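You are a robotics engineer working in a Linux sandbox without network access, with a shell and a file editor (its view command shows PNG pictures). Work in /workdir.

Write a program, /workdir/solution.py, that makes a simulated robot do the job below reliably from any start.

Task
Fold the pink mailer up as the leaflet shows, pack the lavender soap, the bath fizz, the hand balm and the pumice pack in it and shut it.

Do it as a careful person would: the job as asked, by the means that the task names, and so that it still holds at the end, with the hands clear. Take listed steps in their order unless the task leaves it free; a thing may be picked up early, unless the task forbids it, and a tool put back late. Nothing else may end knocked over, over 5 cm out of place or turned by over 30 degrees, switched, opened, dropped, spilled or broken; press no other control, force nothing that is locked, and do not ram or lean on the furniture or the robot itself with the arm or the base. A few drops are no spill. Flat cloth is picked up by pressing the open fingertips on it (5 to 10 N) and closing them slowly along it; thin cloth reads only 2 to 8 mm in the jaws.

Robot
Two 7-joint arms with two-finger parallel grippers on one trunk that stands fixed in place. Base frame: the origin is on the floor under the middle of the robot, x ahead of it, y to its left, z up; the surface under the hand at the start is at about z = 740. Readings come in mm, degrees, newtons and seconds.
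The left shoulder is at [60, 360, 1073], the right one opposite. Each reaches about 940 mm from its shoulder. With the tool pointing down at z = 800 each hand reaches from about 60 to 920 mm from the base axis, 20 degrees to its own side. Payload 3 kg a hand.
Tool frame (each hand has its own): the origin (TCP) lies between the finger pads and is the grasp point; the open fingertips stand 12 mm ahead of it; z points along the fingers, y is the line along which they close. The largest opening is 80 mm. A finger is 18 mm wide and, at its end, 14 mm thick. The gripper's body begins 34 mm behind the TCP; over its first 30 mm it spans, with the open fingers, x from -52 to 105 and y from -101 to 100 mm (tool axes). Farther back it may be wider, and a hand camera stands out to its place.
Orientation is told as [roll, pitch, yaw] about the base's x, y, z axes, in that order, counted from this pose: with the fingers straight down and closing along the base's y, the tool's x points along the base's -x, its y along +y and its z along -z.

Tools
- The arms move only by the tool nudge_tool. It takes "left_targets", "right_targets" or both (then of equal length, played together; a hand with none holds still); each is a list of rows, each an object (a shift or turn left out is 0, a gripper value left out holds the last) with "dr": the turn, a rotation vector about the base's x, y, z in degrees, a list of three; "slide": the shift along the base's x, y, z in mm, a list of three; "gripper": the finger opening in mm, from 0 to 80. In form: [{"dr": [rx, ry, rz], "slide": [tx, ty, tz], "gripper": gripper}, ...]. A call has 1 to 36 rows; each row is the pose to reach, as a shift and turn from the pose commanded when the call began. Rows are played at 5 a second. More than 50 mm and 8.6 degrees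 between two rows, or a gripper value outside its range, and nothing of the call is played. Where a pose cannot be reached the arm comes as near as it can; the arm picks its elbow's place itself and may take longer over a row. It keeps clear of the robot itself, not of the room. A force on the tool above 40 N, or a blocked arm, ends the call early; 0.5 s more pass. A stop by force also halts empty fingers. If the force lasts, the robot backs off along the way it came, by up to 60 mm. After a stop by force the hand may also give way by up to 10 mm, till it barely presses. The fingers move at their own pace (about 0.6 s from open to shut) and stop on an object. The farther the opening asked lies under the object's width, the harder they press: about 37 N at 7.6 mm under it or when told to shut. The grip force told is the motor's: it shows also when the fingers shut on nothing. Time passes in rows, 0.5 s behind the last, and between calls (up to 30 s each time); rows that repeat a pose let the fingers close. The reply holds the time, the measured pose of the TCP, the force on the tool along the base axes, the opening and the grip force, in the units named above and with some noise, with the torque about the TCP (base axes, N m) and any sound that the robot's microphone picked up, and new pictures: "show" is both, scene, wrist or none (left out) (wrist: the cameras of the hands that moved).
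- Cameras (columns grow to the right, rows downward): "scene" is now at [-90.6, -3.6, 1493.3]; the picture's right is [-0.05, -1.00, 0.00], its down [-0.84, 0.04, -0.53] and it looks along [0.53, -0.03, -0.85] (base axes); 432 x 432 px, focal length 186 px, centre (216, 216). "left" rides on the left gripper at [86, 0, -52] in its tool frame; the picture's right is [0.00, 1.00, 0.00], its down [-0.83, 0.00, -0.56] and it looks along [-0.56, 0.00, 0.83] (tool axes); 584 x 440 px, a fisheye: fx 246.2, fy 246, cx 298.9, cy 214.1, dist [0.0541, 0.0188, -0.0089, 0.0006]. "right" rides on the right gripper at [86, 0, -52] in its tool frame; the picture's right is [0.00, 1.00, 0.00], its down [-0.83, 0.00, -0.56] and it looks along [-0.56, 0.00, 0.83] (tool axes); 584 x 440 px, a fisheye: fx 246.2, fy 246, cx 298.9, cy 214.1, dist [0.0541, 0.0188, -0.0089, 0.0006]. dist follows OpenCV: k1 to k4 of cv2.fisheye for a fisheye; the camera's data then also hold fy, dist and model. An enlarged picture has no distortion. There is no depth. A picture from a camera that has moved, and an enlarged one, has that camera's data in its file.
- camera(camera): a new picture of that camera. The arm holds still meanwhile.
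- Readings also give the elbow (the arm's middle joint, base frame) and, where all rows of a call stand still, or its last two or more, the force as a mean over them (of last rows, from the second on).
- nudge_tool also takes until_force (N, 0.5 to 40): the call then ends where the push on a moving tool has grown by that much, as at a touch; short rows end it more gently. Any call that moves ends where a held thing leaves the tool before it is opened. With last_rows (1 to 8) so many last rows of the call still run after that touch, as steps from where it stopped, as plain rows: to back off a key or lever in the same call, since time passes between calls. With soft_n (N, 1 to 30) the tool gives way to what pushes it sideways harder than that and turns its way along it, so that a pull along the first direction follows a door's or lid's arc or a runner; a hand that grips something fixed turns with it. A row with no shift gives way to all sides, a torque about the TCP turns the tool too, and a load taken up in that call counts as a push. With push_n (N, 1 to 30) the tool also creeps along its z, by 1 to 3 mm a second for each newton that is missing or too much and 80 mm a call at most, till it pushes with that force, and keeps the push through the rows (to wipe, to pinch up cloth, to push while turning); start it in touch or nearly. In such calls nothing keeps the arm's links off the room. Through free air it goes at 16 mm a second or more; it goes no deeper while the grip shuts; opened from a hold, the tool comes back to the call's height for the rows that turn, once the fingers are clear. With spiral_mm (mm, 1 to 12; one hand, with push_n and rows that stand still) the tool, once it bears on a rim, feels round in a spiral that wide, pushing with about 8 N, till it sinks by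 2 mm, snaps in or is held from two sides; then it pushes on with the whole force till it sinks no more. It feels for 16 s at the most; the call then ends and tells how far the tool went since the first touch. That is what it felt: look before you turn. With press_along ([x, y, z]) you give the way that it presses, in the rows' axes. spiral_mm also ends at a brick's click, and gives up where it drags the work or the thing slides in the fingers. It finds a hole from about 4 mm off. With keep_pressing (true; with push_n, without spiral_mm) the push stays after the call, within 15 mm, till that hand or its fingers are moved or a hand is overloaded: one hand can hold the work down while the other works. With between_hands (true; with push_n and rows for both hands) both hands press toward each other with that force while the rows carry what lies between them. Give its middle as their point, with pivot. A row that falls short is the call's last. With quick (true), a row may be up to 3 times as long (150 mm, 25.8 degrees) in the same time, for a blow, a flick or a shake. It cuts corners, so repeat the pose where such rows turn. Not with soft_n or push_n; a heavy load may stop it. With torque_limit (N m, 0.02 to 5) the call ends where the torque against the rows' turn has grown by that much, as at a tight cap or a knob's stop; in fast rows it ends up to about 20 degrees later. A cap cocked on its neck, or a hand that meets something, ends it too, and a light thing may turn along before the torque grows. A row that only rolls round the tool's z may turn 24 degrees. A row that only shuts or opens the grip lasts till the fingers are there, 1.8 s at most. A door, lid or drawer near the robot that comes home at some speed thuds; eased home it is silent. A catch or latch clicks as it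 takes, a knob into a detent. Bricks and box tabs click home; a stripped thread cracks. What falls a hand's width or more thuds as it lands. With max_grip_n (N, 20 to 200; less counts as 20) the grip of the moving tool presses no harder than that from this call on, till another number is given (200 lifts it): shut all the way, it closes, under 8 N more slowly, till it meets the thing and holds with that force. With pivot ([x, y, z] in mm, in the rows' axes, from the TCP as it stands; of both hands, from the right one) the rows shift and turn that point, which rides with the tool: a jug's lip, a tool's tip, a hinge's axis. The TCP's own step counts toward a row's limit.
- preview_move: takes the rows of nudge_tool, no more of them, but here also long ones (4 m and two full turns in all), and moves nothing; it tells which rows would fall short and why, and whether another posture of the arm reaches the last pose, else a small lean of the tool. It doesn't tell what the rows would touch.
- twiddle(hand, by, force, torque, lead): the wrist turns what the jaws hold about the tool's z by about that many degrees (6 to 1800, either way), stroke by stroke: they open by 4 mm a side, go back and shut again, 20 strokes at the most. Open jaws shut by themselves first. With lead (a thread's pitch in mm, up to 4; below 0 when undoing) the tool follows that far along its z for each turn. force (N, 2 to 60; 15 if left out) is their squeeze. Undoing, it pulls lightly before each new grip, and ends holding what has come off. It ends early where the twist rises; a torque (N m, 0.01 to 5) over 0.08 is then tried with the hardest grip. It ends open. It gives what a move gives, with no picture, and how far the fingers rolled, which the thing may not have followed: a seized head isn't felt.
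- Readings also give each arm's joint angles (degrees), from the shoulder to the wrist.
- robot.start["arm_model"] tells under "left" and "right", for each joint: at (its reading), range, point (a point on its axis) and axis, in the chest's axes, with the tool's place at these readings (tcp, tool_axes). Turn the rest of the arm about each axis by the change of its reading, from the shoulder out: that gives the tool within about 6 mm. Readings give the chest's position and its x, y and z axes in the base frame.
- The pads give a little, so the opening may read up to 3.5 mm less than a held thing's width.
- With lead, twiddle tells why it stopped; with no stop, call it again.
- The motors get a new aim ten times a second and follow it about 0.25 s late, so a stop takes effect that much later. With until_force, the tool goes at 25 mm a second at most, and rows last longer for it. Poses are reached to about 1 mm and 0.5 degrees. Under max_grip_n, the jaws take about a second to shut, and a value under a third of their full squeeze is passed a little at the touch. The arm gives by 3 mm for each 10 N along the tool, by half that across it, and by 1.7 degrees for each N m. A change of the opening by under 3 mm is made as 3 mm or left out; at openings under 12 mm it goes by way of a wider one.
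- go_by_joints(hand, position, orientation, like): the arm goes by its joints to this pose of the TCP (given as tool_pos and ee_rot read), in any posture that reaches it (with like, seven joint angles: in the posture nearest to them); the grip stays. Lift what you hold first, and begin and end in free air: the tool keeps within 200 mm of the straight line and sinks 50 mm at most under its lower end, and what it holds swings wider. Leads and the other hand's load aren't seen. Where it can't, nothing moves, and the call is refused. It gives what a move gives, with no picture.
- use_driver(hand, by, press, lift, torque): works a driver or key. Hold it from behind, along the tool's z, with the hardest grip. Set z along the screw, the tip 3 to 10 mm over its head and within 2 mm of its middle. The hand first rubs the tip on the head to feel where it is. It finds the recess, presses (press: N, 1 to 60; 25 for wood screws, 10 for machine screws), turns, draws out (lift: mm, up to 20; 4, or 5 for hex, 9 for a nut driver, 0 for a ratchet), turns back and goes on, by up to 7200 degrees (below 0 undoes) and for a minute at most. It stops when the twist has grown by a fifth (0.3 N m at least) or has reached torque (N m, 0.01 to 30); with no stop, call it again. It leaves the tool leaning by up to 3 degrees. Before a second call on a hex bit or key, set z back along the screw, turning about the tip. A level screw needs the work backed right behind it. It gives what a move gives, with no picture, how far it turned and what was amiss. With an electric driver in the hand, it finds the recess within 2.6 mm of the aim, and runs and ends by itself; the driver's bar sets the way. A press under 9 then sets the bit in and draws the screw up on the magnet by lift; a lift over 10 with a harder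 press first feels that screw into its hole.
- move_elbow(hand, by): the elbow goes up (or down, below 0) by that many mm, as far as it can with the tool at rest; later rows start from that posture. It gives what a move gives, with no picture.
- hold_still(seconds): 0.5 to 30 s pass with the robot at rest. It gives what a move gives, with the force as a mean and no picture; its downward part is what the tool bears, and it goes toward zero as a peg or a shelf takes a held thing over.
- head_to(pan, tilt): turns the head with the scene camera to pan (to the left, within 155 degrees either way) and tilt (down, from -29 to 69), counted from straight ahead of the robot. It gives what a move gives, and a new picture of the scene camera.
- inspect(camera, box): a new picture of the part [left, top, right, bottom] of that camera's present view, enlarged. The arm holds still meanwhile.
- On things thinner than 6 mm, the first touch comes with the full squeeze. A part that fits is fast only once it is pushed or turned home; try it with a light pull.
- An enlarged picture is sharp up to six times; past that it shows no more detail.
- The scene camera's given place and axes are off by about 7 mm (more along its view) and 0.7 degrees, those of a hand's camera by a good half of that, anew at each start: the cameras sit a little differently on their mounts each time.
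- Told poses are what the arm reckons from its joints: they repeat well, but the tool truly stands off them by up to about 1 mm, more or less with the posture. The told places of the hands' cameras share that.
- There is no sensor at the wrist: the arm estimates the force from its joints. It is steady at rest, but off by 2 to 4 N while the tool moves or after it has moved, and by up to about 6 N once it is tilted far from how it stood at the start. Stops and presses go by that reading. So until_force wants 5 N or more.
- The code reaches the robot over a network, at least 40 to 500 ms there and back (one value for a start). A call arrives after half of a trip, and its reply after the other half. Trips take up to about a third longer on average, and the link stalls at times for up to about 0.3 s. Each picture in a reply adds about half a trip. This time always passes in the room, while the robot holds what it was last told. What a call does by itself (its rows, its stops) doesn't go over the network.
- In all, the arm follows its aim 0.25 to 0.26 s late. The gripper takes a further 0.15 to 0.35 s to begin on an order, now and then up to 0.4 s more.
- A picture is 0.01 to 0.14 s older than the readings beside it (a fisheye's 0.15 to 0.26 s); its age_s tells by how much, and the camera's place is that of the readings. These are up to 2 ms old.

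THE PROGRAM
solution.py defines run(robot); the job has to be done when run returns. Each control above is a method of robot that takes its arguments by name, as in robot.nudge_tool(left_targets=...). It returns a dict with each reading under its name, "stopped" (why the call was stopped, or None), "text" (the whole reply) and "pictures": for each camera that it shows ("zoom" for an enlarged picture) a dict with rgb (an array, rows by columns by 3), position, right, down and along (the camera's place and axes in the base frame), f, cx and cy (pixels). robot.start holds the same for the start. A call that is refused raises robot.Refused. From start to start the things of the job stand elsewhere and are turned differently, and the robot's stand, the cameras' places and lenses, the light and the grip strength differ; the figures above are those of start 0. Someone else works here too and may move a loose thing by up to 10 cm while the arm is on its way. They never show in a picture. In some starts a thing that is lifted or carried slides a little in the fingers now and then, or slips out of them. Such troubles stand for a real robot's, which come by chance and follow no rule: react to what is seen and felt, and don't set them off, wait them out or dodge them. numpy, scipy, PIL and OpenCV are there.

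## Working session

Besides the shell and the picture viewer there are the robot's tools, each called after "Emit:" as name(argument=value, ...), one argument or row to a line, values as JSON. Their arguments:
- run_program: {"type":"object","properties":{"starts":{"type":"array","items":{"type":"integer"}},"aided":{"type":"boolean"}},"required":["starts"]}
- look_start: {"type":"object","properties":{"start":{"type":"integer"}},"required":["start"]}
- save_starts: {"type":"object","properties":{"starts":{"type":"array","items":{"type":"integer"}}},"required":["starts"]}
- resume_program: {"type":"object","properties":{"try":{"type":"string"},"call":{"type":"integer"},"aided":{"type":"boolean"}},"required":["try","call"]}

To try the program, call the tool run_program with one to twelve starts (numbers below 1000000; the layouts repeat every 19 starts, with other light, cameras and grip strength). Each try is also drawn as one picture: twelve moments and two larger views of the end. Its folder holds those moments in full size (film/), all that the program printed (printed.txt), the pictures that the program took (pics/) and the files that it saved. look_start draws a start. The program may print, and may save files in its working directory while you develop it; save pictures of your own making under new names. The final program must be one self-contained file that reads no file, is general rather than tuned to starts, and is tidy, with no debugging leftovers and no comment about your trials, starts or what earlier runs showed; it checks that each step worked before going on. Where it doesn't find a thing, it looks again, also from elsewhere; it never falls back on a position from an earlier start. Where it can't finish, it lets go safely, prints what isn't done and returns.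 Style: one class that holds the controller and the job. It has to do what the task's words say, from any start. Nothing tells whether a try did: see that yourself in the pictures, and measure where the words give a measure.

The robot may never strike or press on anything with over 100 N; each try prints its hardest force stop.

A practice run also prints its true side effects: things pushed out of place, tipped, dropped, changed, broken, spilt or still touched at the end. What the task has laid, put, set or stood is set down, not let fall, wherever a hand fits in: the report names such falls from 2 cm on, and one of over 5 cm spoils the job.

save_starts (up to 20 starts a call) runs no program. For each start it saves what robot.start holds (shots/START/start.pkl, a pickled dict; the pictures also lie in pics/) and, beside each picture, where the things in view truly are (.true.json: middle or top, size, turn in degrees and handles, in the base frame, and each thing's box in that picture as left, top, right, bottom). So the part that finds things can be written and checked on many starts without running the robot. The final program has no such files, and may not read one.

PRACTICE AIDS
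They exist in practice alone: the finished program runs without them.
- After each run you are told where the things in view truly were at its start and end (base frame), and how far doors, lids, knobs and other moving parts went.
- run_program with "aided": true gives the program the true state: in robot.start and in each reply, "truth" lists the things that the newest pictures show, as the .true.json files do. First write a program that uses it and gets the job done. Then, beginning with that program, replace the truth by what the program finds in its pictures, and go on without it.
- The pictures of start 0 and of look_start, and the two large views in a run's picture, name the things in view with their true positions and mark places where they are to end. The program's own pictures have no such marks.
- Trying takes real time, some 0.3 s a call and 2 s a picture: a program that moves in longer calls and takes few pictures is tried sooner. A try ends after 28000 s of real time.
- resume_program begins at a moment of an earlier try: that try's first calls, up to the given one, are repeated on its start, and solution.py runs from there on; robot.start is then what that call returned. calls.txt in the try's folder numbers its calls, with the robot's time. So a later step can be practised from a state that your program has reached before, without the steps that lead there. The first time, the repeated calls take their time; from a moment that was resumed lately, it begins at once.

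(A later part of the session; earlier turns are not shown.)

Emit:
run_program(
  starts=[3,4,7,8,10,11,12,13,15,16,17,18],
  aided=true,
)

```text
start 3: the program ran to its end; ended at 416 s after 198 calls; force stops 0; side effects: pressed on work shelves with the arm or base; picture: runs/075_start3/film.png
truly, at the start (base frame, mm): pink mailer middle [475.0, -19.0, 741.0], turned -60.0 degrees; lavender soap middle [646.0, 329.0, 749.0], turned 72.0 degrees; pink mailer inside top [479.0, -17.0, 743.0], turned -60.0 degrees; bath fizz middle [508.0, 276.0, 749.0], turned 3.0 degrees; hand balm middle [452.0, -504.0, 749.0], turned 120.0 degrees; pumice pack middle [798.0, -175.0, 749.0], turned -60.0 degrees; pink mailer right wall top middle [555.0, -157.0, 741.0], turned to -0.0 degrees (shut 90.0, open 0.0); pink mailer right inner wall middle [570.0, -185.0, 741.0], turned to -0.0 degrees (shut 90.0, open 0.0); pink mailer right front ear middle [465.0, -160.0, 741.0], turned to -0.0 degrees (shut 90.0, open 0.0); pink mailer right outer wall middle [539.0, -129.0, 741.0], turned to -0.0 degrees (shut 90.0, open 0.0); pink mailer right back ear middle [602.0, -81.0, 741.0], turned to 0.0 degrees (shut 90.0, open 0.0); pink mailer front wall middle [406.0, -58.0, 741.0], turned to 0.0 degrees (shut 90.0, open 0.0); pink mailer back wall middle [546.0, 21.0, 741.0], turned to -0.0 degrees (shut 90.0, open 0.0); pink mailer right lid wing middle [668.0, -33.0, 741.0], turned to 0.0 degrees (shut 90.0, open 0.0); pink mailer left lid wing middle [561.0, 154.0, 741.0], turned to 0.0 degrees (shut 90.0, open 0.0); pink mailer left back ear middle [486.0, 123.0, 741.0], turned to 0.0 degrees (shut 90.0, open 0.0)
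truly, at the end (base frame, mm): pink mailer middle [482.0, -56.0, 741.0], turned -4.0 degrees; lavender soap middle [615.0, 470.0, 749.0], turned -180.0 degrees; pink mailer inside top [483.0, -52.0, 743.0], turned -4.0 degrees; bath fizz middle [516.0, 469.0, 749.0], turned 0.0 degrees; hand balm middle [452.0, -504.0, 749.0], turned 120.0 degrees; pumice pack middle [614.0, -471.0, 749.0], turned 0.0 degrees; pink mailer front wall middle [477.0, -136.0, 742.0], turned to 0.0 degrees (shut 90.0, open 0.0); pink mailer tuck flap middle [498.0, 178.0, 742.0], turned to -0.0 degrees (shut 90.0, open 0.0); pink mailer left front ear middle [360.0, -127.0, 742.0], turned to 0.0 degrees (shut 90.0, open 0.0); pink mailer right front ear middle [594.0, -143.0, 742.0], turned to 0.0 degrees (shut 90.0, open 0.0); pink mailer left lid wing middle [385.0, 111.0, 742.0], turned to 0.0 degrees (shut 90.0, open 0.0); pink mailer lid middle [493.0, 103.0, 742.0], turned to 0.0 degrees (shut 90.0, open 0.0); pink mailer left outer wall middle [355.0, -47.0, 742.0], turned to 0.0 degrees (shut 90.0, open 0.0); pink mailer left wall top middle [323.0, -45.0, 742.0], turned to -0.0 degrees (shut 90.0, open 0.0); pink mailer right lid wing middle [601.0, 96.0, 742.0], turned to 0.0 degrees (shut 90.0, open 0.0); pink mailer left inner wall middle [292.0, -43.0, 742.0], turned to -0.0 degrees (shut 90.0, open 0.0)
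truly, parts that move: pink mailer right wall top turns from 90 (shut) to 0 (open) degrees: -0 at the start, -0 to -0 on the way, 0 at the end; pink mailer right inner wall turns from 90 (shut) to 0 (open) degrees: -0 at the start, -0 to -0 on the way, 0 at the end; pink mailer right front ear turns from 90 (shut) to 0 (open) degrees: -0 at the start, -0 to -0 on the way, 0 at the end; pink mailer right outer wall turns from 90 (shut) to 0 (open) degrees: -0 at the start, -0 to -0 on the way, 0 at the end; pink mailer right back ear turns from 90 (shut) to 0 (open) degrees: 0 at the start, 0 to 0 on the way, 0 at the end; pink mailer front wall turns from 90 (shut) to 0 (open) degrees: 0 at the start, 0 to 0 on the way, 0 at the end; pink mailer back wall turns from 90 (shut) to 0 (open) degrees: -0 at the start, -0 to -0 on the way, 0 at the end; pink mailer right lid wing turns from 90 (shut) to 0 (open) degrees: 0 at the start, 0 to 0 on the way, 0 at the end
Could not raise the front and back walls: the front wall did not come up
Could not raise the front and back walls: the front wall did not come up
Could not raise the front and back walls: the front wall did not come up
Could not raise the front and back walls: the front wall did not come up
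Not done: raise the front and back walls; turn the mailer round; fold in the first front ear; fold in the first back ear; fold up the first side; fold in the second front ear; fold in the second back ear; fold up the second side; pack the lavender soap; pack the bath fizz; pack the hand balm; pack the pumice pack; crease the wings and the tuck; shut the lid
t=416

start 4: the program ran to its end; ended at 427 s after 209 calls; force stops 1, the hardest at 40 N; side effects: none; picture: runs/075_start4/film.png
truly, at the start (base frame, mm): pink mailer middle [485.0, 14.0, 741.0], turned -156.0 degrees; lavender soap middle [299.0, 138.0, 749.0], turned -132.0 degrees; pink mailer inside top [487.0, 11.0, 743.0], turned -156.0 degrees; bath fizz middle [472.0, 236.0, 749.0], turned 18.0 degrees; hand balm middle [330.0, -294.0, 749.0], turned 99.0 degrees; pumice pack middle [457.0, -311.0, 749.0], turned -98.0 degrees; pink mailer left front ear middle [561.0, 134.0, 741.0], turned to -0.0 degrees (shut 90.0, open 0.0); pink mailer front wall middle [453.0, 88.0, 741.0], turned to 0.0 degrees (shut 90.0, open 0.0); pink mailer tuck flap middle [579.0, -201.0, 741.0], turned to -0.0 degrees (shut 90.0, open 0.0); pink mailer left outer wall middle [602.0, 65.0, 741.0], turned to -0.0 degrees (shut 90.0, open 0.0); pink mailer lid middle [549.0, -132.0, 741.0], turned to -0.0 degrees (shut 90.0, open 0.0); pink mailer left wall top middle [631.0, 78.0, 741.0], turned to -0.0 degrees (shut 90.0, open 0.0); pink mailer right lid wing middle [450.0, -176.0, 741.0], turned to 0.0 degrees (shut 90.0, open 0.0); pink mailer left inner wall middle [660.0, 91.0, 741.0], turned to -0.0 degrees (shut 90.0, open 0.0); pink mailer back wall middle [517.0, -60.0, 741.0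], turned to -0.0 degrees (shut 90.0, open 0.0); pink mailer right front ear middle [346.0, 40.0, 741.0], turned to -0.0 degrees (shut 90.0, open 0.0)
truly, at the end (base frame, mm): pink mailer middle [440.0, 54.0, 742.0], turned -178.0 degrees; lavender soap middle [516.0, 469.0, 749.0], turned -180.0 degrees; pink mailer inside top [441.0, 50.0, 743.0], turned -178.0 degrees; bath fizz middle [613.0, 470.0, 749.0], turned 0.0 degrees; hand balm middle [518.0, -470.0, 749.0], turned 0.0 degrees; pumice pack middle [614.0, -470.0, 749.0], turned -180.0 degrees; pink mailer tuck flap middle [448.0, -180.0, 742.0], turned to -0.0 degrees (shut 90.0, open 0.0); pink mailer front wall middle [438.0, 135.0, 742.0], turned to 0.0 degrees (shut 90.0, open 0.0); pink mailer lid middle [445.0, -105.0, 742.0], turned to 0.0 degrees (shut 90.0, open 0.0); pink mailer right front ear middle [321.0, 130.0, 742.0], turned to 0.0 degrees (shut 90.0, open 0.0); pink mailer left front ear middle [555.0, 137.0, 742.0], turned to 0.0 degrees (shut 90.0, open 0.0); pink mailer right lid wing middle [337.0, -109.0, 742.0], turned to 0.0 degrees (shut 90.0, open 0.0); pink mailer left lid wing middle [553.0, -102.0, 742.0], turned to 0.0 degrees (shut 90.0, open 0.0); pink mailer right outer wall middle [313.0, 50.0, 742.0], turned to 0.0 degrees (shut 90.0, open 0.0); pink mailer back wall middle [443.0, -26.0, 741.0], turned to 0.0 degrees (shut 90.0, open 0.0); pink mailer left outer wall middle [568.0, 58.0, 742.0], turned to 0.0 degrees (shut 90.0, open 0.0)
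truly, parts that move: pink mailer left front ear turns from 90 (shut) to 0 (open) degrees: -0 at the start, -0 to -0 on the way, 0 at the end; pink mailer front wall turns from 90 (shut) to 0 (open) degrees: 0 at the start, 0 to 0 on the way, 0 at the end; pink mailer tuck flap turns from 90 (shut) to 0 (open) degrees: -0 at the start, -0 to -0 on the way, -0 at the end; pink mailer left outer wall turns from 90 (shut) to 0 (open) degrees: -0 at the start, -0 to -0 on the way, 0 at the end; pink mailer lid turns from 90 (shut) to 0 (open) degrees: -0 at the start, -0 to -0 on the way, 0 at the end; pink mailer left wall top turns from 90 (shut) to 0 (open) degrees: -0 at the start, -0 to -0 on the way, 0 at the end; pink mailer right lid wing turns from 90 (shut) to 0 (open) degrees: 0 at the start, 0 to 0 on the way, 0 at the end; pink mailer left inner wall turns from 90 (shut) to 0 (open) degrees: -0 at the start, -0 to -0 on the way, 0 at the end
Could not raise the front and back walls: the front wall did not come up
Could not raise the front and back walls: the front wall did not come up
Could not raise the front and back walls: the front wall did not come up
Could not raise the front and back walls: the front wall did not come up
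Not done: raise the front and back walls; turn the mailer round; fold in the first front ear; fold in the first back ear; fold up the first side; fold in the second front ear; fold in the second back ear; fold up the second side; pack the lavender soap; pack the bath fizz; pack the hand balm; pack the pumice pack; crease the wings and the tuck; shut the lid
t=427

start 7: the program ran to its end; ended at 422 s after 200 calls; force stops 1, the hardest at 40 N; side effects: none; picture: runs/075_start7/film.png
truly, at the start (base frame, mm): pink mailer middle [641.0, 56.0, 741.0], turned 116.0 degrees; lavender soap middle [417.0, 389.0, 749.0], turned 127.0 degrees; pink mailer inside top [637.0, 54.0, 743.0], turned 116.0 degrees; bath fizz middle [515.0, 353.0, 749.0], turned -28.0 degrees; hand balm middle [515.0, -260.0, 749.0], turned 18.0 degrees; pumice pack middle [787.0, -199.0, 749.0], turned -26.0 degrees; pink mailer left lid wing middle [544.0, -111.0, 741.0], turned to 0.0 degrees (shut 90.0, open 0.0); pink mailer left back ear middle [621.0, -84.0, 741.0], turned to 0.0 degrees (shut 90.0, open 0.0); pink mailer tuck flap middle [430.0, -47.0, 741.0], turned to -0.0 degrees (shut 90.0, open 0.0); pink mailer lid middle [497.0, -14.0, 741.0], turned to -0.0 degrees (shut 90.0, open 0.0); pink mailer back wall middle [568.0, 21.0, 741.0], turned to -0.0 degrees (shut 90.0, open 0.0); pink mailer left wall top middle [710.0, -88.0, 741.0], turned to -0.0 degrees (shut 90.0, open 0.0); pink mailer left outer wall middle [696.0, -59.0, 741.0], turned to -0.0 degrees (shut 90.0, open 0.0); pink mailer left inner wall middle [724.0, -116.0, 741.0], turned to -0.0 degrees (shut 90.0, open 0.0); pink mailer right lid wing middle [450.0, 83.0, 741.0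], turned to 0.0 degrees (shut 90.0, open 0.0); pink mailer right inner wall middle [557.0, 228.0, 741.0], turned to -0.0 degrees (shut 90.0, open 0.0)
truly, at the end (base frame, mm): pink mailer middle [505.0, 65.0, 742.0], turned 177.0 degrees; lavender soap middle [613.0, 469.0, 749.0], turned 180.0 degrees; pink mailer inside top [505.0, 61.0, 743.0], turned 177.0 degrees; bath fizz middle [518.0, 470.0, 749.0], turned 0.0 degrees; hand balm middle [518.0, -470.0, 749.0], turned 0.0 degrees; pumice pack middle [613.0, -470.0, 749.0], turned 0.0 degrees; pink mailer tuck flap middle [493.0, -170.0, 742.0], turned to -0.0 degrees (shut 90.0, open 0.0); pink mailer right front ear middle [392.0, 150.0, 742.0], turned to 0.0 degrees (shut 90.0, open 0.0); pink mailer front wall middle [509.0, 145.0, 742.0], turned to 0.0 degrees (shut 90.0, open 0.0); pink mailer right lid wing middle [389.0, -89.0, 742.0], turned to 0.0 degrees (shut 90.0, open 0.0); pink mailer lid middle [497.0, -94.0, 742.0], turned to 0.0 degrees (shut 90.0, open 0.0); pink mailer right outer wall middle [378.0, 71.0, 742.0], turned to 0.0 degrees (shut 90.0, open 0.0); pink mailer right wall top middle [345.0, 73.0, 742.0], turned to -0.0 degrees (shut 90.0, open 0.0); pink mailer left front ear middle [626.0, 138.0, 742.0], turned to 0.0 degrees (shut 90.0, open 0.0); pink mailer right inner wall middle [314.0, 74.0, 742.0], turned to -0.0 degrees (shut 90.0, open 0.0); pink mailer left lid wing middle [605.0, -100.0, 742.0], turned to 0.0 degrees (shut 90.0, open 0.0)
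truly, parts that move: pink mailer left lid wing turns from 90 (shut) to 0 (open) degrees: 0 at the start, 0 to 0 on the way, 0 at the end; pink mailer left back ear turns from 90 (shut) to 0 (open) degrees: 0 at the start, 0 to 0 on the way, 0 at the end; pink mailer tuck flap turns from 90 (shut) to 0 (open) degrees: -0 at the start, -0 to -0 on the way, -0 at the end; pink mailer lid turns from 90 (shut) to 0 (open) degrees: -0 at the start, -0 to -0 on the way, 0 at the end; pink mailer back wall turns from 90 (shut) to 0 (open) degrees: -0 at the start, -0 to 0.1 on the way, -0 at the end; pink mailer left wall top turns from 90 (shut) to 0 (open) degrees: -0 at the start, -0 to -0 on the way, 0 at the end; pink mailer left outer wall turns from 90 (shut) to 0 (open) degrees: -0 at the start, -0 to -0 on the way, 0 at the end; pink mailer left inner wall turns from 90 (shut) to 0 (open) degrees: -0 at the start, -0 to -0 on the way, -0 at the end
Could not raise the front and back walls: the front wall did not come up
Could not raise the front and back walls: the front wall did not come up
Could not raise the front and back walls: stopped in row 20 (left hand): the arm was blocked (arm near the other arm); the commanded pose is now the measured one
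Could not raise the front and back walls: stopped in row 18 (left hand): the arm was blocked (arm near the other arm); the commanded pose is now the measured one
Not done: raise the front and back walls; turn the mailer round; fold in the first front ear; fold in the first back ear; fold up the first side; fold in the second front ear; fold in the second back ear; fold up the second side; pack the lavender soap; pack the bath fizz; pack the hand balm; pack the pumice pack; crease the wings and the tuck; shut the lid
t=421

start 8: the program ran to its end; ended at 399 s after 206 calls; force stops 1, the hardest at 40 N; side effects: none; picture: runs/075_start8/film.png
truly, at the start (base frame, mm): pink mailer middle [509.0, 28.0, 741.0], turned -34.0 degrees; lavender soap middle [390.0, 298.0, 749.0], turned -178.0 degrees; pink mailer inside top [512.0, 32.0, 743.0], turned -34.0 degrees; bath fizz middle [521.0, 315.0, 749.0], turned -41.0 degrees; hand balm middle [631.0, -325.0, 749.0], turned 176.0 degrees; pumice pack middle [399.0, -323.0, 749.0], turned 9.0 degrees; pink mailer tuck flap middle [640.0, 223.0, 741.0], turned to -0.0 degrees (shut 90.0, open 0.0); pink mailer lid middle [598.0, 161.0, 741.0], turned to -0.0 degrees (shut 90.0, open 0.0); pink mailer left lid wing middle [508.0, 221.0, 741.0], turned to 0.0 degrees (shut 90.0, open 0.0); pink mailer right front ear middle [563.0, -103.0, 741.0], turned to -0.0 degrees (shut 90.0, open 0.0); pink mailer right lid wing middle [688.0, 101.0, 741.0], turned to 0.0 degrees (shut 90.0, open 0.0); pink mailer back wall middle [554.0, 95.0, 741.0], turned to -0.0 degrees (shut 90.0, open 0.0); pink mailer right inner wall middle [668.0, -78.0, 741.0], turned to -0.0 degrees (shut 90.0, open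 0.0); pink mailer left back ear middle [456.0, 159.0, 741.0], turned to 0.0 degrees (shut 90.0, open 0.0); pink mailer right wall top middle [642.0, -61.0, 741.0], turned to -0.0 degrees (shut 90.0, open 0.0); pink mailer right outer wall middle [615.0, -43.0, 741.0], turned to -0.0 degrees (shut 90.0, open 0.0)
truly, at the end (base frame, mm): pink mailer middle [466.0, -60.0, 742.0], turned -2.0 degrees; lavender soap middle [517.0, 469.0, 749.0], turned -180.0 degrees; pink mailer inside top [466.0, -56.0, 743.0], turned -2.0 degrees; bath fizz middle [612.0, 471.0, 749.0], turned 0.0 degrees; hand balm middle [516.0, -471.0, 749.0], turned -180.0 degrees; pumice pack middle [613.0, -471.0, 749.0], turned 0.0 degrees; pink mailer tuck flap middle [472.0, 174.0, 742.0], turned to -0.0 degrees (shut 90.0, open 0.0); pink mailer front wall middle [464.0, -140.0, 742.0], turned to 0.0 degrees (shut 90.0, open 0.0); pink mailer left front ear middle [346.0, -136.0, 742.0], turned to 0.0 degrees (shut 90.0, open 0.0); pink mailer lid middle [470.0, 99.0, 742.0], turned to 0.0 degrees (shut 90.0, open 0.0); pink mailer left lid wing middle [362.0, 102.0, 742.0], turned to 0.0 degrees (shut 90.0, open 0.0); pink mailer right front ear middle [581.0, -142.0, 742.0], turned to 0.0 degrees (shut 90.0, open 0.0); pink mailer right lid wing middle [578.0, 97.0, 742.0], turned to 0.0 degrees (shut 90.0, open 0.0); pink mailer left outer wall middle [338.0, -57.0, 742.0], turned to 0.0 degrees (shut 90.0, open 0.0); pink mailer left wall top middle [306.0, -56.0, 742.0], turned to -0.0 degrees (shut 90.0, open 0.0); pink mailer back wall middle [468.0, 20.0, 741.0], turned to 0.0 degrees (shut 90.0, open 0.0)
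truly, parts that move: pink mailer tuck flap turns from 90 (shut) to 0 (open) degrees: -0 at the start, -0 to -0 on the way, -0 at the end; pink mailer lid turns from 90 (shut) to 0 (open) degrees: -0 at the start, -0 to -0 on the way, 0 at the end; pink mailer left lid wing turns from 90 (shut) to 0 (open) degrees: 0 at the start, 0 to 0 on the way, 0 at the end; pink mailer right front ear turns from 90 (shut) to 0 (open) degrees: -0 at the start, -0 to -0 on the way, 0 at the end; pink mailer right lid wing turns from 90 (shut) to 0 (open) degrees: 0 at the start, 0 to 0 on the way, 0 at the end; pink mailer back wall turns from 90 (shut) to 0 (open) degrees: -0 at the start, -0 to -0 on the way, 0 at the end; pink mailer right inner wall turns from 90 (shut) to 0 (open) degrees: -0 at the start, -0 to -0 on the way, 0 at the end; pink mailer left back ear turns from 90 (shut) to 0 (open) degrees: 0 at the start, 0 to 0 on the way, 0 at the end
Could not raise the front and back walls: the front wall did not come up
Could not raise the front and back walls: the front wall did not come up
Could not raise the front and back walls: the front wall did not come up
Could not raise the front and back walls: the front wall did not come up
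Not done: raise the front and back walls; turn the mailer round; fold in the first front ear; fold in the first back ear; fold up the first side; fold in the second front ear; fold in the second back ear; fold up the second side; pack the lavender soap; pack the bath fizz; pack the hand balm; pack the pumice pack; crease the wings and the tuck; shut the lid
t=399

start 10: the program ran to its end; ended at 376 s after 197 calls; force stops 0; side effects: none; picture: runs/075_start10/film.png
truly, at the start (base frame, mm): pink mailer middle [343.0, -81.0, 741.0], turned -103.0 degrees; lavender soap middle [294.0, 126.0, 749.0], turned 62.0 degrees; pink mailer inside top [347.0, -82.0, 743.0], turned -103.0 degrees; bath fizz middle [459.0, 368.0, 749.0], turned 99.0 degrees; hand balm middle [460.0, -460.0, 749.0], turned -175.0 degrees; pumice pack middle [515.0, -324.0, 749.0], turned 74.0 degrees; mailer leaflet middle [768.0, -75.0, 873.0], turned -103.0 degrees; pink mailer right lid wing middle [473.0, -224.0, 741.0], turned to 0.0 degrees (shut 90.0, open 0.0); pink mailer left lid wing middle [523.0, -13.0, 741.0], turned to 0.0 degrees (shut 90.0, open 0.0); pink mailer right back ear middle [393.0, -214.0, 741.0], turned to 0.0 degrees (shut 90.0, open 0.0); pink mailer left back ear middle [447.0, 15.0, 741.0], turned to 0.0 degrees (shut 90.0, open 0.0); pink mailer right inner wall middle [299.0, -268.0, 741.0], turned to -0.0 degrees (shut 90.0, open 0.0); pink mailer right wall top middle [306.0, -237.0, 741.0], turned to -0.0 degrees (shut 90.0, open 0.0); pink mailer left inner wall middle [387.0, 105.0, 741.0], turned to -0.0 degrees (shut 90.0, open 0.0); pink mailer right outer wall middle [313.0, -206.0, 741.0], turned to -0.0 degrees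 (shut 90.0, open 0.0); pink mailer left wall top middle [380.0, 74.0, 741.0], turned to -0.0 degrees (shut 90.0, open 0.0)
truly, at the end (base frame, mm): pink mailer middle [432.0, 66.0, 742.0], turned -178.0 degrees; lavender soap middle [613.0, 470.0, 749.0], turned 0.0 degrees; pink mailer inside top [432.0, 62.0, 743.0], turned -178.0 degrees; bath fizz middle [519.0, 469.0, 749.0], turned -180.0 degrees; hand balm middle [460.0, -460.0, 749.0], turned -175.0 degrees; pumice pack middle [615.0, -471.0, 749.0], turned 0.0 degrees; pink mailer tuck flap middle [442.0, -169.0, 742.0], turned to -0.0 degrees (shut 90.0, open 0.0); pink mailer front wall middle [429.0, 146.0, 742.0], turned to 0.0 degrees (shut 90.0, open 0.0); pink mailer left front ear middle [546.0, 150.0, 742.0], turned to 0.0 degrees (shut 90.0, open 0.0); pink mailer right front ear middle [311.0, 140.0, 742.0], turned to 0.0 degrees (shut 90.0, open 0.0); pink mailer lid middle [439.0, -94.0, 742.0], turned to 0.0 degrees (shut 90.0, open 0.0); pink mailer right lid wing middle [331.0, -99.0, 742.0], turned to 0.1 degrees (shut 90.0, open 0.0); pink mailer left lid wing middle [547.0, -89.0, 742.0], turned to 0.0 degrees (shut 90.0, open 0.0); pink mailer left outer wall middle [559.0, 71.0, 742.0], turned to 0.0 degrees (shut 90.0, open 0.0); pink mailer right outer wall middle [305.0, 60.0, 742.0], turned to 0.0 degrees (shut 90.0, open 0.0); pink mailer left wall top middle [592.0, 72.0, 742.0], turned to 0.0 degrees (shut 90.0, open 0.0)
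truly, parts that move: pink mailer right lid wing turns from 90 (shut) to 0 (open) degrees: 0 at the start, 0 to 0.1 on the way, 0.1 at the end; pink mailer left lid wing turns from 90 (shut) to 0 (open) degrees: 0 at the start, 0 to 0 on the way, 0 at the end; pink mailer right back ear turns from 90 (shut) to 0 (open) degrees: 0 at the start, 0 to 0 on the way, 0 at the end; pink mailer left back ear turns from 90 (shut) to 0 (open) degrees: 0 at the start, 0 to 0 on the way, 0 at the end; pink mailer right inner wall turns from 90 (shut) to 0 (open) degrees: -0 at the start, -0 to -0 on the way, 0 at the end; pink mailer right wall top turns from 90 (shut) to 0 (open) degrees: -0 at the start, -0 to -0 on the way, 0 at the end; pink mailer left inner wall turns from 90 (shut) to 0 (open) degrees: -0 at the start, -0 to -0 on the way, 0 at the end; pink mailer right outer wall turns from 90 (shut) to 0 (open) degrees: -0 at the start, -0 to -0 on the way, 0 at the end
Could not raise the front and back walls: the front wall did not come up
Could not raise the front and back walls: the front wall did not come up
Could not raise the front and back walls: the front wall did not come up
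Could not raise the front and back walls: the front wall did not come up
Not done: raise the front and back walls; turn the mailer round; fold in the first front ear; fold in the first back ear; fold up the first side; fold in the second front ear; fold in the second back ear; fold up the second side; pack the lavender soap; pack the bath fizz; pack the hand balm; pack the pumice pack; crease the wings and the tuck; shut the lid
t=376

start 11: the program ran to its end; ended at 431 s after 197 calls; force stops 1, the hardest at 40 N; side effects: none; picture: runs/075_start11/film.png
truly, at the start (base frame, mm): pink mailer middle [482.0, -4.0, 741.0], turned -88.0 degrees; lavender soap middle [384.0, 219.0, 749.0], turned 143.0 degrees; pink mailer inside top [486.0, -4.0, 743.0], turned -88.0 degrees; bath fizz middle [403.0, 371.0, 749.0], turned -88.0 degrees; hand balm middle [430.0, -338.0, 749.0], turned -157.0 degrees; pumice pack middle [571.0, -418.0, 749.0], turned -167.0 degrees; pink mailer right inner wall middle [488.0, -195.0, 741.0], turned to -0.0 degrees (shut 90.0, open 0.0); pink mailer right wall top middle [487.0, -164.0, 741.0], turned to -0.0 degrees (shut 90.0, open 0.0); pink mailer right outer wall middle [486.0, -132.0, 741.0], turned to -0.0 degrees (shut 90.0, open 0.0); pink mailer left inner wall middle [476.0, 187.0, 741.0], turned to -0.0 degrees (shut 90.0, open 0.0); pink mailer left wall top middle [477.0, 156.0, 741.0], turned to -0.0 degrees (shut 90.0, open 0.0); pink mailer right back ear middle [565.0, -119.0, 741.0], turned to 0.0 degrees (shut 90.0, open 0.0); pink mailer right front ear middle [407.0, -124.0, 741.0], turned to -0.0 degrees (shut 90.0, open 0.0); pink mailer left back ear middle [558.0, 116.0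, 741.0], turned to 0.0 degrees (shut 90.0, open 0.0); pink mailer left outer wall middle [478.0, 123.0, 741.0], turned to -0.0 degrees (shut 90.0, open 0.0); pink mailer left lid wing middle [639.0, 109.0, 741.0], turned to 0.0 degrees (shut 90.0, open 0.0)
truly, at the end (base frame, mm): pink mailer middle [437.0, -59.0, 742.0], turned -2.0 degrees; lavender soap middle [518.0, 470.0, 749.0], turned -180.0 degrees; pink mailer inside top [437.0, -55.0, 743.0], turned -2.0 degrees; bath fizz middle [613.0, 470.0, 749.0], turned 0.0 degrees; hand balm middle [424.0, -470.0, 749.0], turned -180.0 degrees; pumice pack middle [571.0, -418.0, 749.0], turned -167.0 degrees; pink mailer tuck flap middle [446.0, 176.0, 742.0], turned to -0.0 degrees (shut 90.0, open 0.0); pink mailer front wall middle [434.0, -139.0, 742.0], turned to 0.0 degrees (shut 90.0, open 0.0); pink mailer right front ear middle [551.0, -142.0, 742.0], turned to 0.0 degrees (shut 90.0, open 0.0); pink mailer left front ear middle [316.0, -133.0, 742.0], turned to 0.0 degrees (shut 90.0, open 0.0); pink mailer lid middle [443.0, 101.0, 742.0], turned to 0.0 degrees (shut 90.0, open 0.0); pink mailer left lid wing middle [335.0, 105.0, 742.0], turned to 0.0 degrees (shut 90.0, open 0.0); pink mailer right lid wing middle [551.0, 97.0, 742.0], turned to 0.0 degrees (shut 90.0, open 0.0); pink mailer right outer wall middle [564.0, -64.0, 742.0], turned to 0.0 degrees (shut 90.0, open 0.0); pink mailer left outer wall middle [310.0, -53.0, 742.0], turned to 0.0 degrees (shut 90.0, open 0.0); pink mailer back wall middle [440.0, 22.0, 741.0], turned to 0.0 degrees (shut 90.0, open 0.0)
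truly, parts that move: pink mailer right inner wall turns from 90 (shut) to 0 (open) degrees: -0 at the start, -0 to -0 on the way, 0 at the end; pink mailer right wall top turns from 90 (shut) to 0 (open) degrees: -0 at the start, -0 to -0 on the way, 0 at the end; pink mailer right outer wall turns from 90 (shut) to 0 (open) degrees: -0 at the start, -0 to -0 on the way, 0 at the end; pink mailer left inner wall turns from 90 (shut) to 0 (open) degrees: -0 at the start, -0 to -0 on the way, 0 at the end; pink mailer left wall top turns from 90 (shut) to 0 (open) degrees: -0 at the start, -0 to -0 on the way, -0 at the end; pink mailer right back ear turns from 90 (shut) to 0 (open) degrees: 0 at the start, 0 to 0 on the way, 0 at the end; pink mailer right front ear turns from 90 (shut) to 0 (open) degrees: -0 at the start, -0 to -0 on the way, 0 at the end; pink mailer left back ear turns from 90 (shut) to 0 (open) degrees: 0 at the start, 0 to 0 on the way, 0 at the end
Could not raise the front and back walls: the front wall did not come up
Could not raise the front and back walls: the front wall did not come up
Could not raise the front and back walls: the front wall did not come up
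Could not raise the front and back walls: the front wall did not come up
Not done: raise the front and back walls; turn the mailer round; fold in the first front ear; fold in the first back ear; fold up the first side; fold in the second front ear; fold in the second back ear; fold up the second side; pack the lavender soap; pack the bath fizz; pack the hand balm; pack the pumice pack; crease the wings and the tuck; shut the lid
t=431

start 12: the program ran to its end; ended at 367 s after 195 calls; force stops 0; side effects: none; picture: runs/075_start12/film.png
truly, at the start (base frame, mm): pink mailer middle [493.0, -82.0, 741.0], turned 107.0 degrees; lavender soap middle [500.0, 249.0, 749.0], turned -88.0 degrees; pink mailer inside top [489.0, -83.0, 743.0], turned 107.0 degrees; bath fizz middle [478.0, 389.0, 749.0], turned -168.0 degrees; hand balm middle [440.0, -358.0, 749.0], turned -151.0 degrees; pumice pack middle [497.0, -429.0, 749.0], turned -175.0 degrees; pink mailer right front ear middle [534.0, 54.0, 741.0], turned to -0.0 degrees (shut 90.0, open 0.0); pink mailer right inner wall middle [437.0, 101.0, 741.0], turned to 0.0 degrees (shut 90.0, open 0.0); pink mailer right wall top middle [446.0, 71.0, 741.0], turned to -0.0 degrees (shut 90.0, open 0.0); pink mailer right outer wall middle [455.0, 40.0, 741.0], turned to -0.0 degrees (shut 90.0, open 0.0); pink mailer right back ear middle [383.0, 7.0, 741.0], turned to 0.0 degrees (shut 90.0, open 0.0); pink mailer front wall middle [569.0, -58.0, 741.0], turned to 0.0 degrees (shut 90.0, open 0.0); pink mailer left inner wall middle [549.0, -265.0, 741.0], turned to -0.0 degrees (shut 90.0, open 0.0); pink mailer left wall top middle [540.0, -235.0, 741.0], turned to -0.0 degrees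 (shut 90.0, open 0.0); pink mailer left outer wall middle [530.0, -204.0, 741.0], turned to -0.0 degrees (shut 90.0, open 0.0); pink mailer back wall middle [416.0, -106.0, 741.0], turned to -0.0 degrees (shut 90.0, open 0.0)
truly, at the end (base frame, mm): pink mailer middle [471.0, 62.0, 742.0], turned 179.0 degrees; lavender soap middle [609.0, 470.0, 749.0], turned 0.0 degrees; pink mailer inside top [471.0, 58.0, 743.0], turned 179.0 degrees; bath fizz middle [517.0, 470.0, 749.0], turned -180.0 degrees; hand balm middle [613.0, -470.0, 749.0], turned -180.0 degrees; pumice pack middle [497.0, -429.0, 749.0], turned -175.0 degrees; pink mailer tuck flap middle [465.0, -173.0, 742.0], turned to -0.0 degrees (shut 90.0, open 0.0); pink mailer front wall middle [473.0, 142.0, 742.0], turned to 0.0 degrees (shut 90.0, open 0.0); pink mailer right front ear middle [355.0, 144.0, 742.0], turned to 0.0 degrees (shut 90.0, open 0.0); pink mailer lid middle [467.0, -98.0, 742.0], turned to 0.0 degrees (shut 90.0, open 0.0); pink mailer right lid wing middle [359.0, -95.0, 742.0], turned to 0.0 degrees (shut 90.0, open 0.0); pink mailer left front ear middle [590.0, 138.0, 742.0], turned to 0.0 degrees (shut 90.0, open 0.0); pink mailer left lid wing middle [575.0, -101.0, 742.0], turned to 0.1 degrees (shut 90.0, open 0.0); pink mailer right outer wall middle [343.0, 65.0, 742.0], turned to 0.0 degrees (shut 90.0, open 0.0); pink mailer right wall top middle [311.0, 65.0, 742.0], turned to -0.0 degrees (shut 90.0, open 0.0); pink mailer right inner wall middle [280.0, 66.0, 742.0], turned to -0.0 degrees (shut 90.0, open 0.0)
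truly, parts that move: pink mailer right front ear turns from 90 (shut) to 0 (open) degrees: -0 at the start, -0 to -0 on the way, 0 at the end; pink mailer right inner wall turns from 90 (shut) to 0 (open) degrees: 0 at the start, 0 to 0 on the way, -0 at the end; pink mailer right wall top turns from 90 (shut) to 0 (open) degrees: -0 at the start, -0 to -0 on the way, -0 at the end; pink mailer right outer wall turns from 90 (shut) to 0 (open) degrees: -0 at the start, -0 to -0 on the way, 0 at the end; pink mailer right back ear turns from 90 (shut) to 0 (open) degrees: 0 at the start, 0 to 0 on the way, 0 at the end; pink mailer front wall turns from 90 (shut) to 0 (open) degrees: 0 at the start, 0 to 0 on the way, 0 at the end; pink mailer left inner wall turns from 90 (shut) to 0 (open) degrees: -0 at the start, -0 to -0 on the way, 0 at the end; pink mailer left wall top turns from 90 (shut) to 0 (open) degrees: -0 at the start, -0 to -0 on the way, 0 at the end
Could not raise the front and back walls: stopped in row 20 (right hand): the arm was blocked (forearm on the other arm); the commanded pose is now the measured one
Could not raise the front and back walls: the front wall did not come up
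Could not raise the front and back walls: the front wall did not come up
Could not raise the front and back walls: the front wall did not come up
Not done: raise the front and back walls; turn the mailer round; fold in the first front ear; fold in the first back ear; fold up the first side; fold in the second front ear; fold in the second back ear; fold up the second side; pack the lavender soap; pack the bath fizz; pack the hand balm; pack the pumice pack; crease the wings and the tuck; shut the lid
t=367

start 13: the program ran to its end; ended at 371 s after 191 calls; force stops 0; side effects: none; picture: runs/075_start13/film.png
truly, at the start (base frame, mm): pink mailer middle [586.0, 15.0, 741.0], turned -122.0 degrees; lavender soap middle [518.0, 279.0, 749.0], turned -26.0 degrees; pink mailer inside top [589.0, 13.0, 743.0], turned -122.0 degrees; bath fizz middle [675.0, 409.0, 749.0], turned 59.0 degrees; hand balm middle [583.0, -277.0, 749.0], turned 21.0 degrees; pumice pack middle [576.0, -360.0, 749.0], turned 49.0 degrees; pink mailer right inner wall middle [483.0, -146.0, 741.0], turned to 0.0 degrees (shut 90.0, open 0.0); pink mailer right wall top middle [500.0, -120.0, 741.0], turned to -0.0 degrees (shut 90.0, open 0.0); pink mailer right outer wall middle [517.0, -92.0, 741.0], turned to -0.0 degrees (shut 90.0, open 0.0); pink mailer right back ear middle [590.0, -126.0, 741.0], turned to 0.0 degrees (shut 90.0, open 0.0); pink mailer right front ear middle [456.0, -41.0, 741.0], turned to -0.0 degrees (shut 90.0, open 0.0); pink mailer right lid wing middle [663.0, -162.0, 741.0], turned to 0.0 degrees (shut 90.0, open 0.0); pink mailer back wall middle [654.0, -28.0, 741.0], turned to -0.0 degrees (shut 90.0, open 0.0); pink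 mailer front wall middle [518.0, 58.0, 741.0], turned to 0.0 degrees (shut 90.0, open 0.0); pink mailer left front ear middle [582.0, 157.0, 741.0], turned to -0.0 degrees (shut 90.0, open 0.0); pink mailer lid middle [720.0, -70.0, 741.0], turned to -0.0 degrees (shut 90.0, open 0.0)
truly, at the end (base frame, mm): pink mailer middle [591.0, 52.0, 741.0], turned -177.0 degrees; lavender soap middle [517.0, 471.0, 749.0], turned 0.0 degrees; pink mailer inside top [591.0, 48.0, 743.0], turned -177.0 degrees; bath fizz middle [675.0, 409.0, 749.0], turned 59.0 degrees; hand balm middle [616.0, -470.0, 749.0], turned 0.0 degrees; pumice pack middle [520.0, -470.0, 749.0], turned 0.0 degrees; pink mailer right front ear middle [470.0, 126.0, 742.0], turned to 0.1 degrees (shut 90.0, open 0.0); pink mailer right lid wing middle [490.0, -112.0, 742.0], turned to 0.0 degrees (shut 90.0, open 0.0); pink mailer tuck flap middle [602.0, -182.0, 742.0], turned to -0.0 degrees (shut 90.0, open 0.0); pink mailer front wall middle [587.0, 132.0, 742.0], turned to 0.0 degrees (shut 90.0, open 0.0); pink mailer lid middle [598.0, -107.0, 742.0], turned to 0.0 degrees (shut 90.0, open 0.0); pink mailer right wall top middle [431.0, 45.0, 742.0], turned to -0.0 degrees (shut 90.0, open 0.0); pink mailer right outer wall middle [464.0, 47.0, 742.0], turned to 0.0 degrees (shut 90.0, open 0.0); pink mailer right inner wall middle [400.0, 44.0, 741.0], turned to -0.0 degrees (shut 90.0, open 0.0); pink mailer right back ear middle [477.0, -32.0, 742.0], turned to 0.0 degrees (shut 90.0, open 0.0); pink mailer left front ear middle [705.0, 137.0, 742.0], turned to 0.0 degrees (shut 90.0, open 0.0)
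truly, parts that move: pink mailer right inner wall turns from 90 (shut) to 0 (open) degrees: 0 at the start, 0 to 0 on the way, -0 at the end; pink mailer right wall top turns from 90 (shut) to 0 (open) degrees: -0 at the start, -0 to -0 on the way, -0 at the end; pink mailer right outer wall turns from 90 (shut) to 0 (open) degrees: -0 at the start, -0 to -0 on the way, 0 at the end; pink mailer right back ear turns from 90 (shut) to 0 (open) degrees: 0 at the start, 0 to 0 on the way, 0 at the end; pink mailer right front ear turns from 90 (shut) to 0 (open) degrees: -0 at the start, -0 to 0.1 on the way, 0.1 at the end; pink mailer right lid wing turns from 90 (shut) to 0 (open) degrees: 0 at the start, 0 to 0 on the way, 0 at the end; pink mailer back wall turns from 90 (shut) to 0 (open) degrees: -0 at the start, -0 to -0 on the way, -0 at the end; pink mailer front wall turns from 90 (shut) to 0 (open) degrees: 0 at the start, 0 to 0 on the way, 0 at the end
Could not raise the front and back walls: the front wall did not come up
Could not raise the front and back walls: the front wall did not come up
Could not raise the front and back walls: the front wall did not come up
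Could not raise the front and back walls: the front wall did not come up
Not done: raise the front and back walls; turn the mailer round; fold in the first front ear; fold in the first back ear; fold up the first side; fold in the second front ear; fold in the second back ear; fold up the second side; pack the lavender soap; pack the bath fizz; pack the hand balm; pack the pumice pack; crease the wings and the tuck; shut the lid
t=371

start 15: the program ran to its end; ended at 169 s after 123 calls; force stops 0; side effects: none; picture: runs/075_start15/film.png
truly, at the start (base frame, mm): pink mailer middle [414.0, 93.0, 741.0], turned 154.0 degrees; lavender soap middle [679.0, 302.0, 749.0], turned 72.0 degrees; pink mailer inside top [412.0, 90.0, 743.0], turned 154.0 degrees; bath fizz middle [484.0, 263.0, 749.0], turned 141.0 degrees; hand balm middle [589.0, -96.0, 749.0], turned 44.0 degrees; pumice pack middle [569.0, -265.0, 749.0], turned 128.0 degrees; pink mailer left lid wing middle [441.0, -98.0, 741.0], turned to 0.0 degrees (shut 90.0, open 0.0); pink mailer left back ear middle [485.0, -29.0, 741.0], turned to 0.0 degrees (shut 90.0, open 0.0); pink mailer left inner wall middle [586.0, 9.0, 741.0], turned to -0.0 degrees (shut 90.0, open 0.0); pink mailer front wall middle [449.0, 165.0, 741.0], turned to 0.0 degrees (shut 90.0, open 0.0); pink mailer left wall top middle [558.0, 23.0, 741.0], turned to -0.0 degrees (shut 90.0, open 0.0); pink mailer left outer wall middle [529.0, 37.0, 741.0], turned to -0.0 degrees (shut 90.0, open 0.0); pink mailer right front ear middle [343.0, 216.0, 741.0], turned to -0.0 degrees (shut 90.0, open 0.0); pink mailer left front ear middle [554.0, 113.0, 741.0], turned to -0.0 degrees (shut 90.0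, open 0.0); pink mailer lid middle [344.0, -50.0, 741.0], turned to -0.0 degrees (shut 90.0, open 0.0); pink mailer back wall middle [379.0, 21.0, 741.0], turned to -0.0 degrees (shut 90.0, open 0.0)
truly, at the end (base frame, mm): pink mailer middle [414.0, 93.0, 741.0], turned 154.0 degrees; lavender soap middle [614.0, 470.0, 749.0], turned -180.0 degrees; pink mailer inside top [412.0, 90.0, 743.0], turned 154.0 degrees; bath fizz middle [518.0, 469.0, 749.0], turned 180.0 degrees; hand balm middle [520.0, -470.0, 749.0], turned -1.0 degrees; pumice pack middle [614.0, -469.0, 749.0], turned 180.0 degrees; pink mailer right front ear middle [343.0, 216.0, 741.0], turned to -0.0 degrees (shut 90.0, open 0.0); pink mailer front wall middle [449.0, 165.0, 741.0], turned to 0.0 degrees (shut 90.0, open 0.0); pink mailer right outer wall middle [299.0, 149.0, 741.0], turned to -0.0 degrees (shut 90.0, open 0.0); pink mailer right wall top middle [270.0, 164.0, 741.0], turned to -0.0 degrees (shut 90.0, open 0.0); pink mailer left lid wing middle [441.0, -98.0, 741.0], turned to 0.0 degrees (shut 90.0, open 0.0); pink mailer right inner wall middle [242.0, 177.0, 741.0], turned to -0.0 degrees (shut 90.0, open 0.0); pink mailer tuck flap middle [311.0, -117.0, 741.0], turned to -0.0 degrees (shut 90.0, open 0.0); pink mailer left front ear middle [554.0, 113.0, 741.0], turned to -0.0 degrees (shut 90.0, open 0.0); pink mailer lid middle [344.0, -50.0, 741.0], turned to -0.0 degrees (shut 90.0, open 0.0); pink mailer right back ear middle [274.0, 74.0, 741.0], turned to 0.0 degrees (shut 90.0, open 0.0)
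truly, parts that move: pink mailer left lid wing turns from 90 (shut) to 0 (open) degrees: 0 at the start, 0 to 0 on the way, 0 at the end; pink mailer left back ear turns from 90 (shut) to 0 (open) degrees: 0 at the start, 0 to 0 on the way, 0 at the end; pink mailer left inner wall turns from 90 (shut) to 0 (open) degrees: -0 at the start, -0 to -0 on the way, -0 at the end; pink mailer front wall turns from 90 (shut) to 0 (open) degrees: 0 at the start, 0 to 0 on the way, 0 at the end; pink mailer left wall top turns from 90 (shut) to 0 (open) degrees: -0 at the start, -0 to -0 on the way, -0 at the end; pink mailer left outer wall turns from 90 (shut) to 0 (open) degrees: -0 at the start, -0 to -0 on the way, -0 at the end; pink mailer right front ear turns from 90 (shut) to 0 (open) degrees: -0 at the start, -0 to -0 on the way, -0 at the end; pink mailer left front ear turns from 90 (shut) to 0 (open) degrees: -0 at the start, -0 to -0 on the way, -0 at the end
Could not lay the card out: the table was not felt
Could not lay the card out: the table was not felt
Could not lay the card out: the table was not felt
Could not lay the card out: the table was not felt
Not done: lay the card out; raise the front and back walls; turn the mailer round; fold in the first front ear; fold in the first back ear; fold up the first side; fold in the second front ear; fold in the second back ear; fold up the second side; pack the lavender soap; pack the bath fizz; pack the hand balm; pack the pumice pack; crease the wings and the tuck; shut the lid
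t=168

start 16: the program ran to its end; ended at 374 s after 198 calls; force stops 1, the hardest at 40 N; side effects: none; picture: runs/075_start16/film.png
truly, at the start (base frame, mm): pink mailer middle [491.0, -85.0, 741.0], turned -154.0 degrees; lavender soap middle [367.0, 335.0, 749.0], turned -147.0 degrees; pink mailer inside top [493.0, -89.0, 743.0], turned -154.0 degrees; bath fizz middle [636.0, 137.0, 749.0], turned -174.0 degrees; hand balm middle [341.0, -428.0, 749.0], turned 168.0 degrees; pumice pack middle [483.0, -463.0, 749.0], turned -64.0 degrees; pink mailer left front ear middle [562.0, 37.0, 741.0], turned to -0.0 degrees (shut 90.0, open 0.0); pink mailer front wall middle [456.0, -13.0, 741.0], turned to 0.0 degrees (shut 90.0, open 0.0); pink mailer tuck flap middle [593.0, -297.0, 741.0], turned to -0.0 degrees (shut 90.0, open 0.0); pink mailer left outer wall middle [606.0, -30.0, 741.0], turned to -0.0 degrees (shut 90.0, open 0.0); pink mailer left wall top middle [635.0, -16.0, 741.0], turned to -0.0 degrees (shut 90.0, open 0.0); pink mailer right lid wing middle [463.0, -276.0, 741.0], turned to 0.0 degrees (shut 90.0, open 0.0); pink mailer left inner wall middle [663.0, -2.0, 741.0], turned to -0.0 degrees (shut 90.0, open 0.0); pink mailer lid middle [560.0, -229.0, 741.0], turned to -0.0 degrees (shut 90.0, open 0.0); pink mailer right front ear middle [351.0, -65.0, 741.0], turned to -0.0 degrees (shut 90.0, open 0.0); pink mailer left lid wing middle [658.0, -182.0, 741.0], turned to 0.0 degrees (shut 90.0, open 0.0)
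truly, at the end (base frame, mm): pink mailer middle [443.0, 55.0, 741.0], turned -179.0 degrees; lavender soap middle [612.0, 471.0, 749.0], turned -180.0 degrees; pink mailer inside top [443.0, 51.0, 743.0], turned -179.0 degrees; bath fizz middle [515.0, 470.0, 749.0], turned 180.0 degrees; hand balm middle [610.0, -470.0, 749.0], turned -180.0 degrees; pumice pack middle [483.0, -463.0, 749.0], turned -64.0 degrees; pink mailer tuck flap middle [445.0, -180.0, 742.0], turned to -0.0 degrees (shut 90.0, open 0.0); pink mailer front wall middle [442.0, 135.0, 742.0], turned to 0.0 degrees (shut 90.0, open 0.0); pink mailer right front ear middle [325.0, 133.0, 742.0], turned to 0.0 degrees (shut 90.0, open 0.0); pink mailer lid middle [445.0, -104.0, 742.0], turned to 0.0 degrees (shut 90.0, open 0.0); pink mailer left front ear middle [560.0, 135.0, 742.0], turned to 0.0 degrees (shut 90.0, open 0.0); pink mailer right lid wing middle [337.0, -106.0, 742.0], turned to 0.0 degrees (shut 90.0, open 0.0); pink mailer left lid wing middle [553.0, -103.0, 742.0], turned to 0.0 degrees (shut 90.0, open 0.0); pink mailer right outer wall middle [316.0, 54.0, 742.0], turned to 0.0 degrees (shut 90.0, open 0.0); pink mailer back wall middle [444.0, -26.0, 741.0], turned to -0.0 degrees (shut 90.0, open 0.0); pink mailer left outer wall middle [571.0, 56.0, 742.0], turned to 0.0 degrees (shut 90.0, open 0.0)
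truly, parts that move: pink mailer left front ear turns from 90 (shut) to 0 (open) degrees: -0 at the start, -0 to -0 on the way, 0 at the end; pink mailer front wall turns from 90 (shut) to 0 (open) degrees: 0 at the start, -0.1 to 0 on the way, 0 at the end; pink mailer tuck flap turns from 90 (shut) to 0 (open) degrees: -0 at the start, -0 to -0 on the way, -0 at the end; pink mailer left outer wall turns from 90 (shut) to 0 (open) degrees: -0 at the start, -0 to -0 on the way, 0 at the end; pink mailer left wall top turns from 90 (shut) to 0 (open) degrees: -0 at the start, -0 to -0 on the way, 0 at the end; pink mailer right lid wing turns from 90 (shut) to 0 (open) degrees: 0 at the start, 0 to 0 on the way, 0 at the end; pink mailer left inner wall turns from 90 (shut) to 0 (open) degrees: -0 at the start, -0 to -0 on the way, 0 at the end; pink mailer lid turns from 90 (shut) to 0 (open) degrees: -0 at the start, -0 to -0 on the way, 0 at the end
Could not raise the front and back walls: the front wall did not come up
Could not raise the front and back walls: the front wall did not come up
Could not raise the front and back walls: the front wall did not come up
Could not raise the front and back walls: the front wall did not come up
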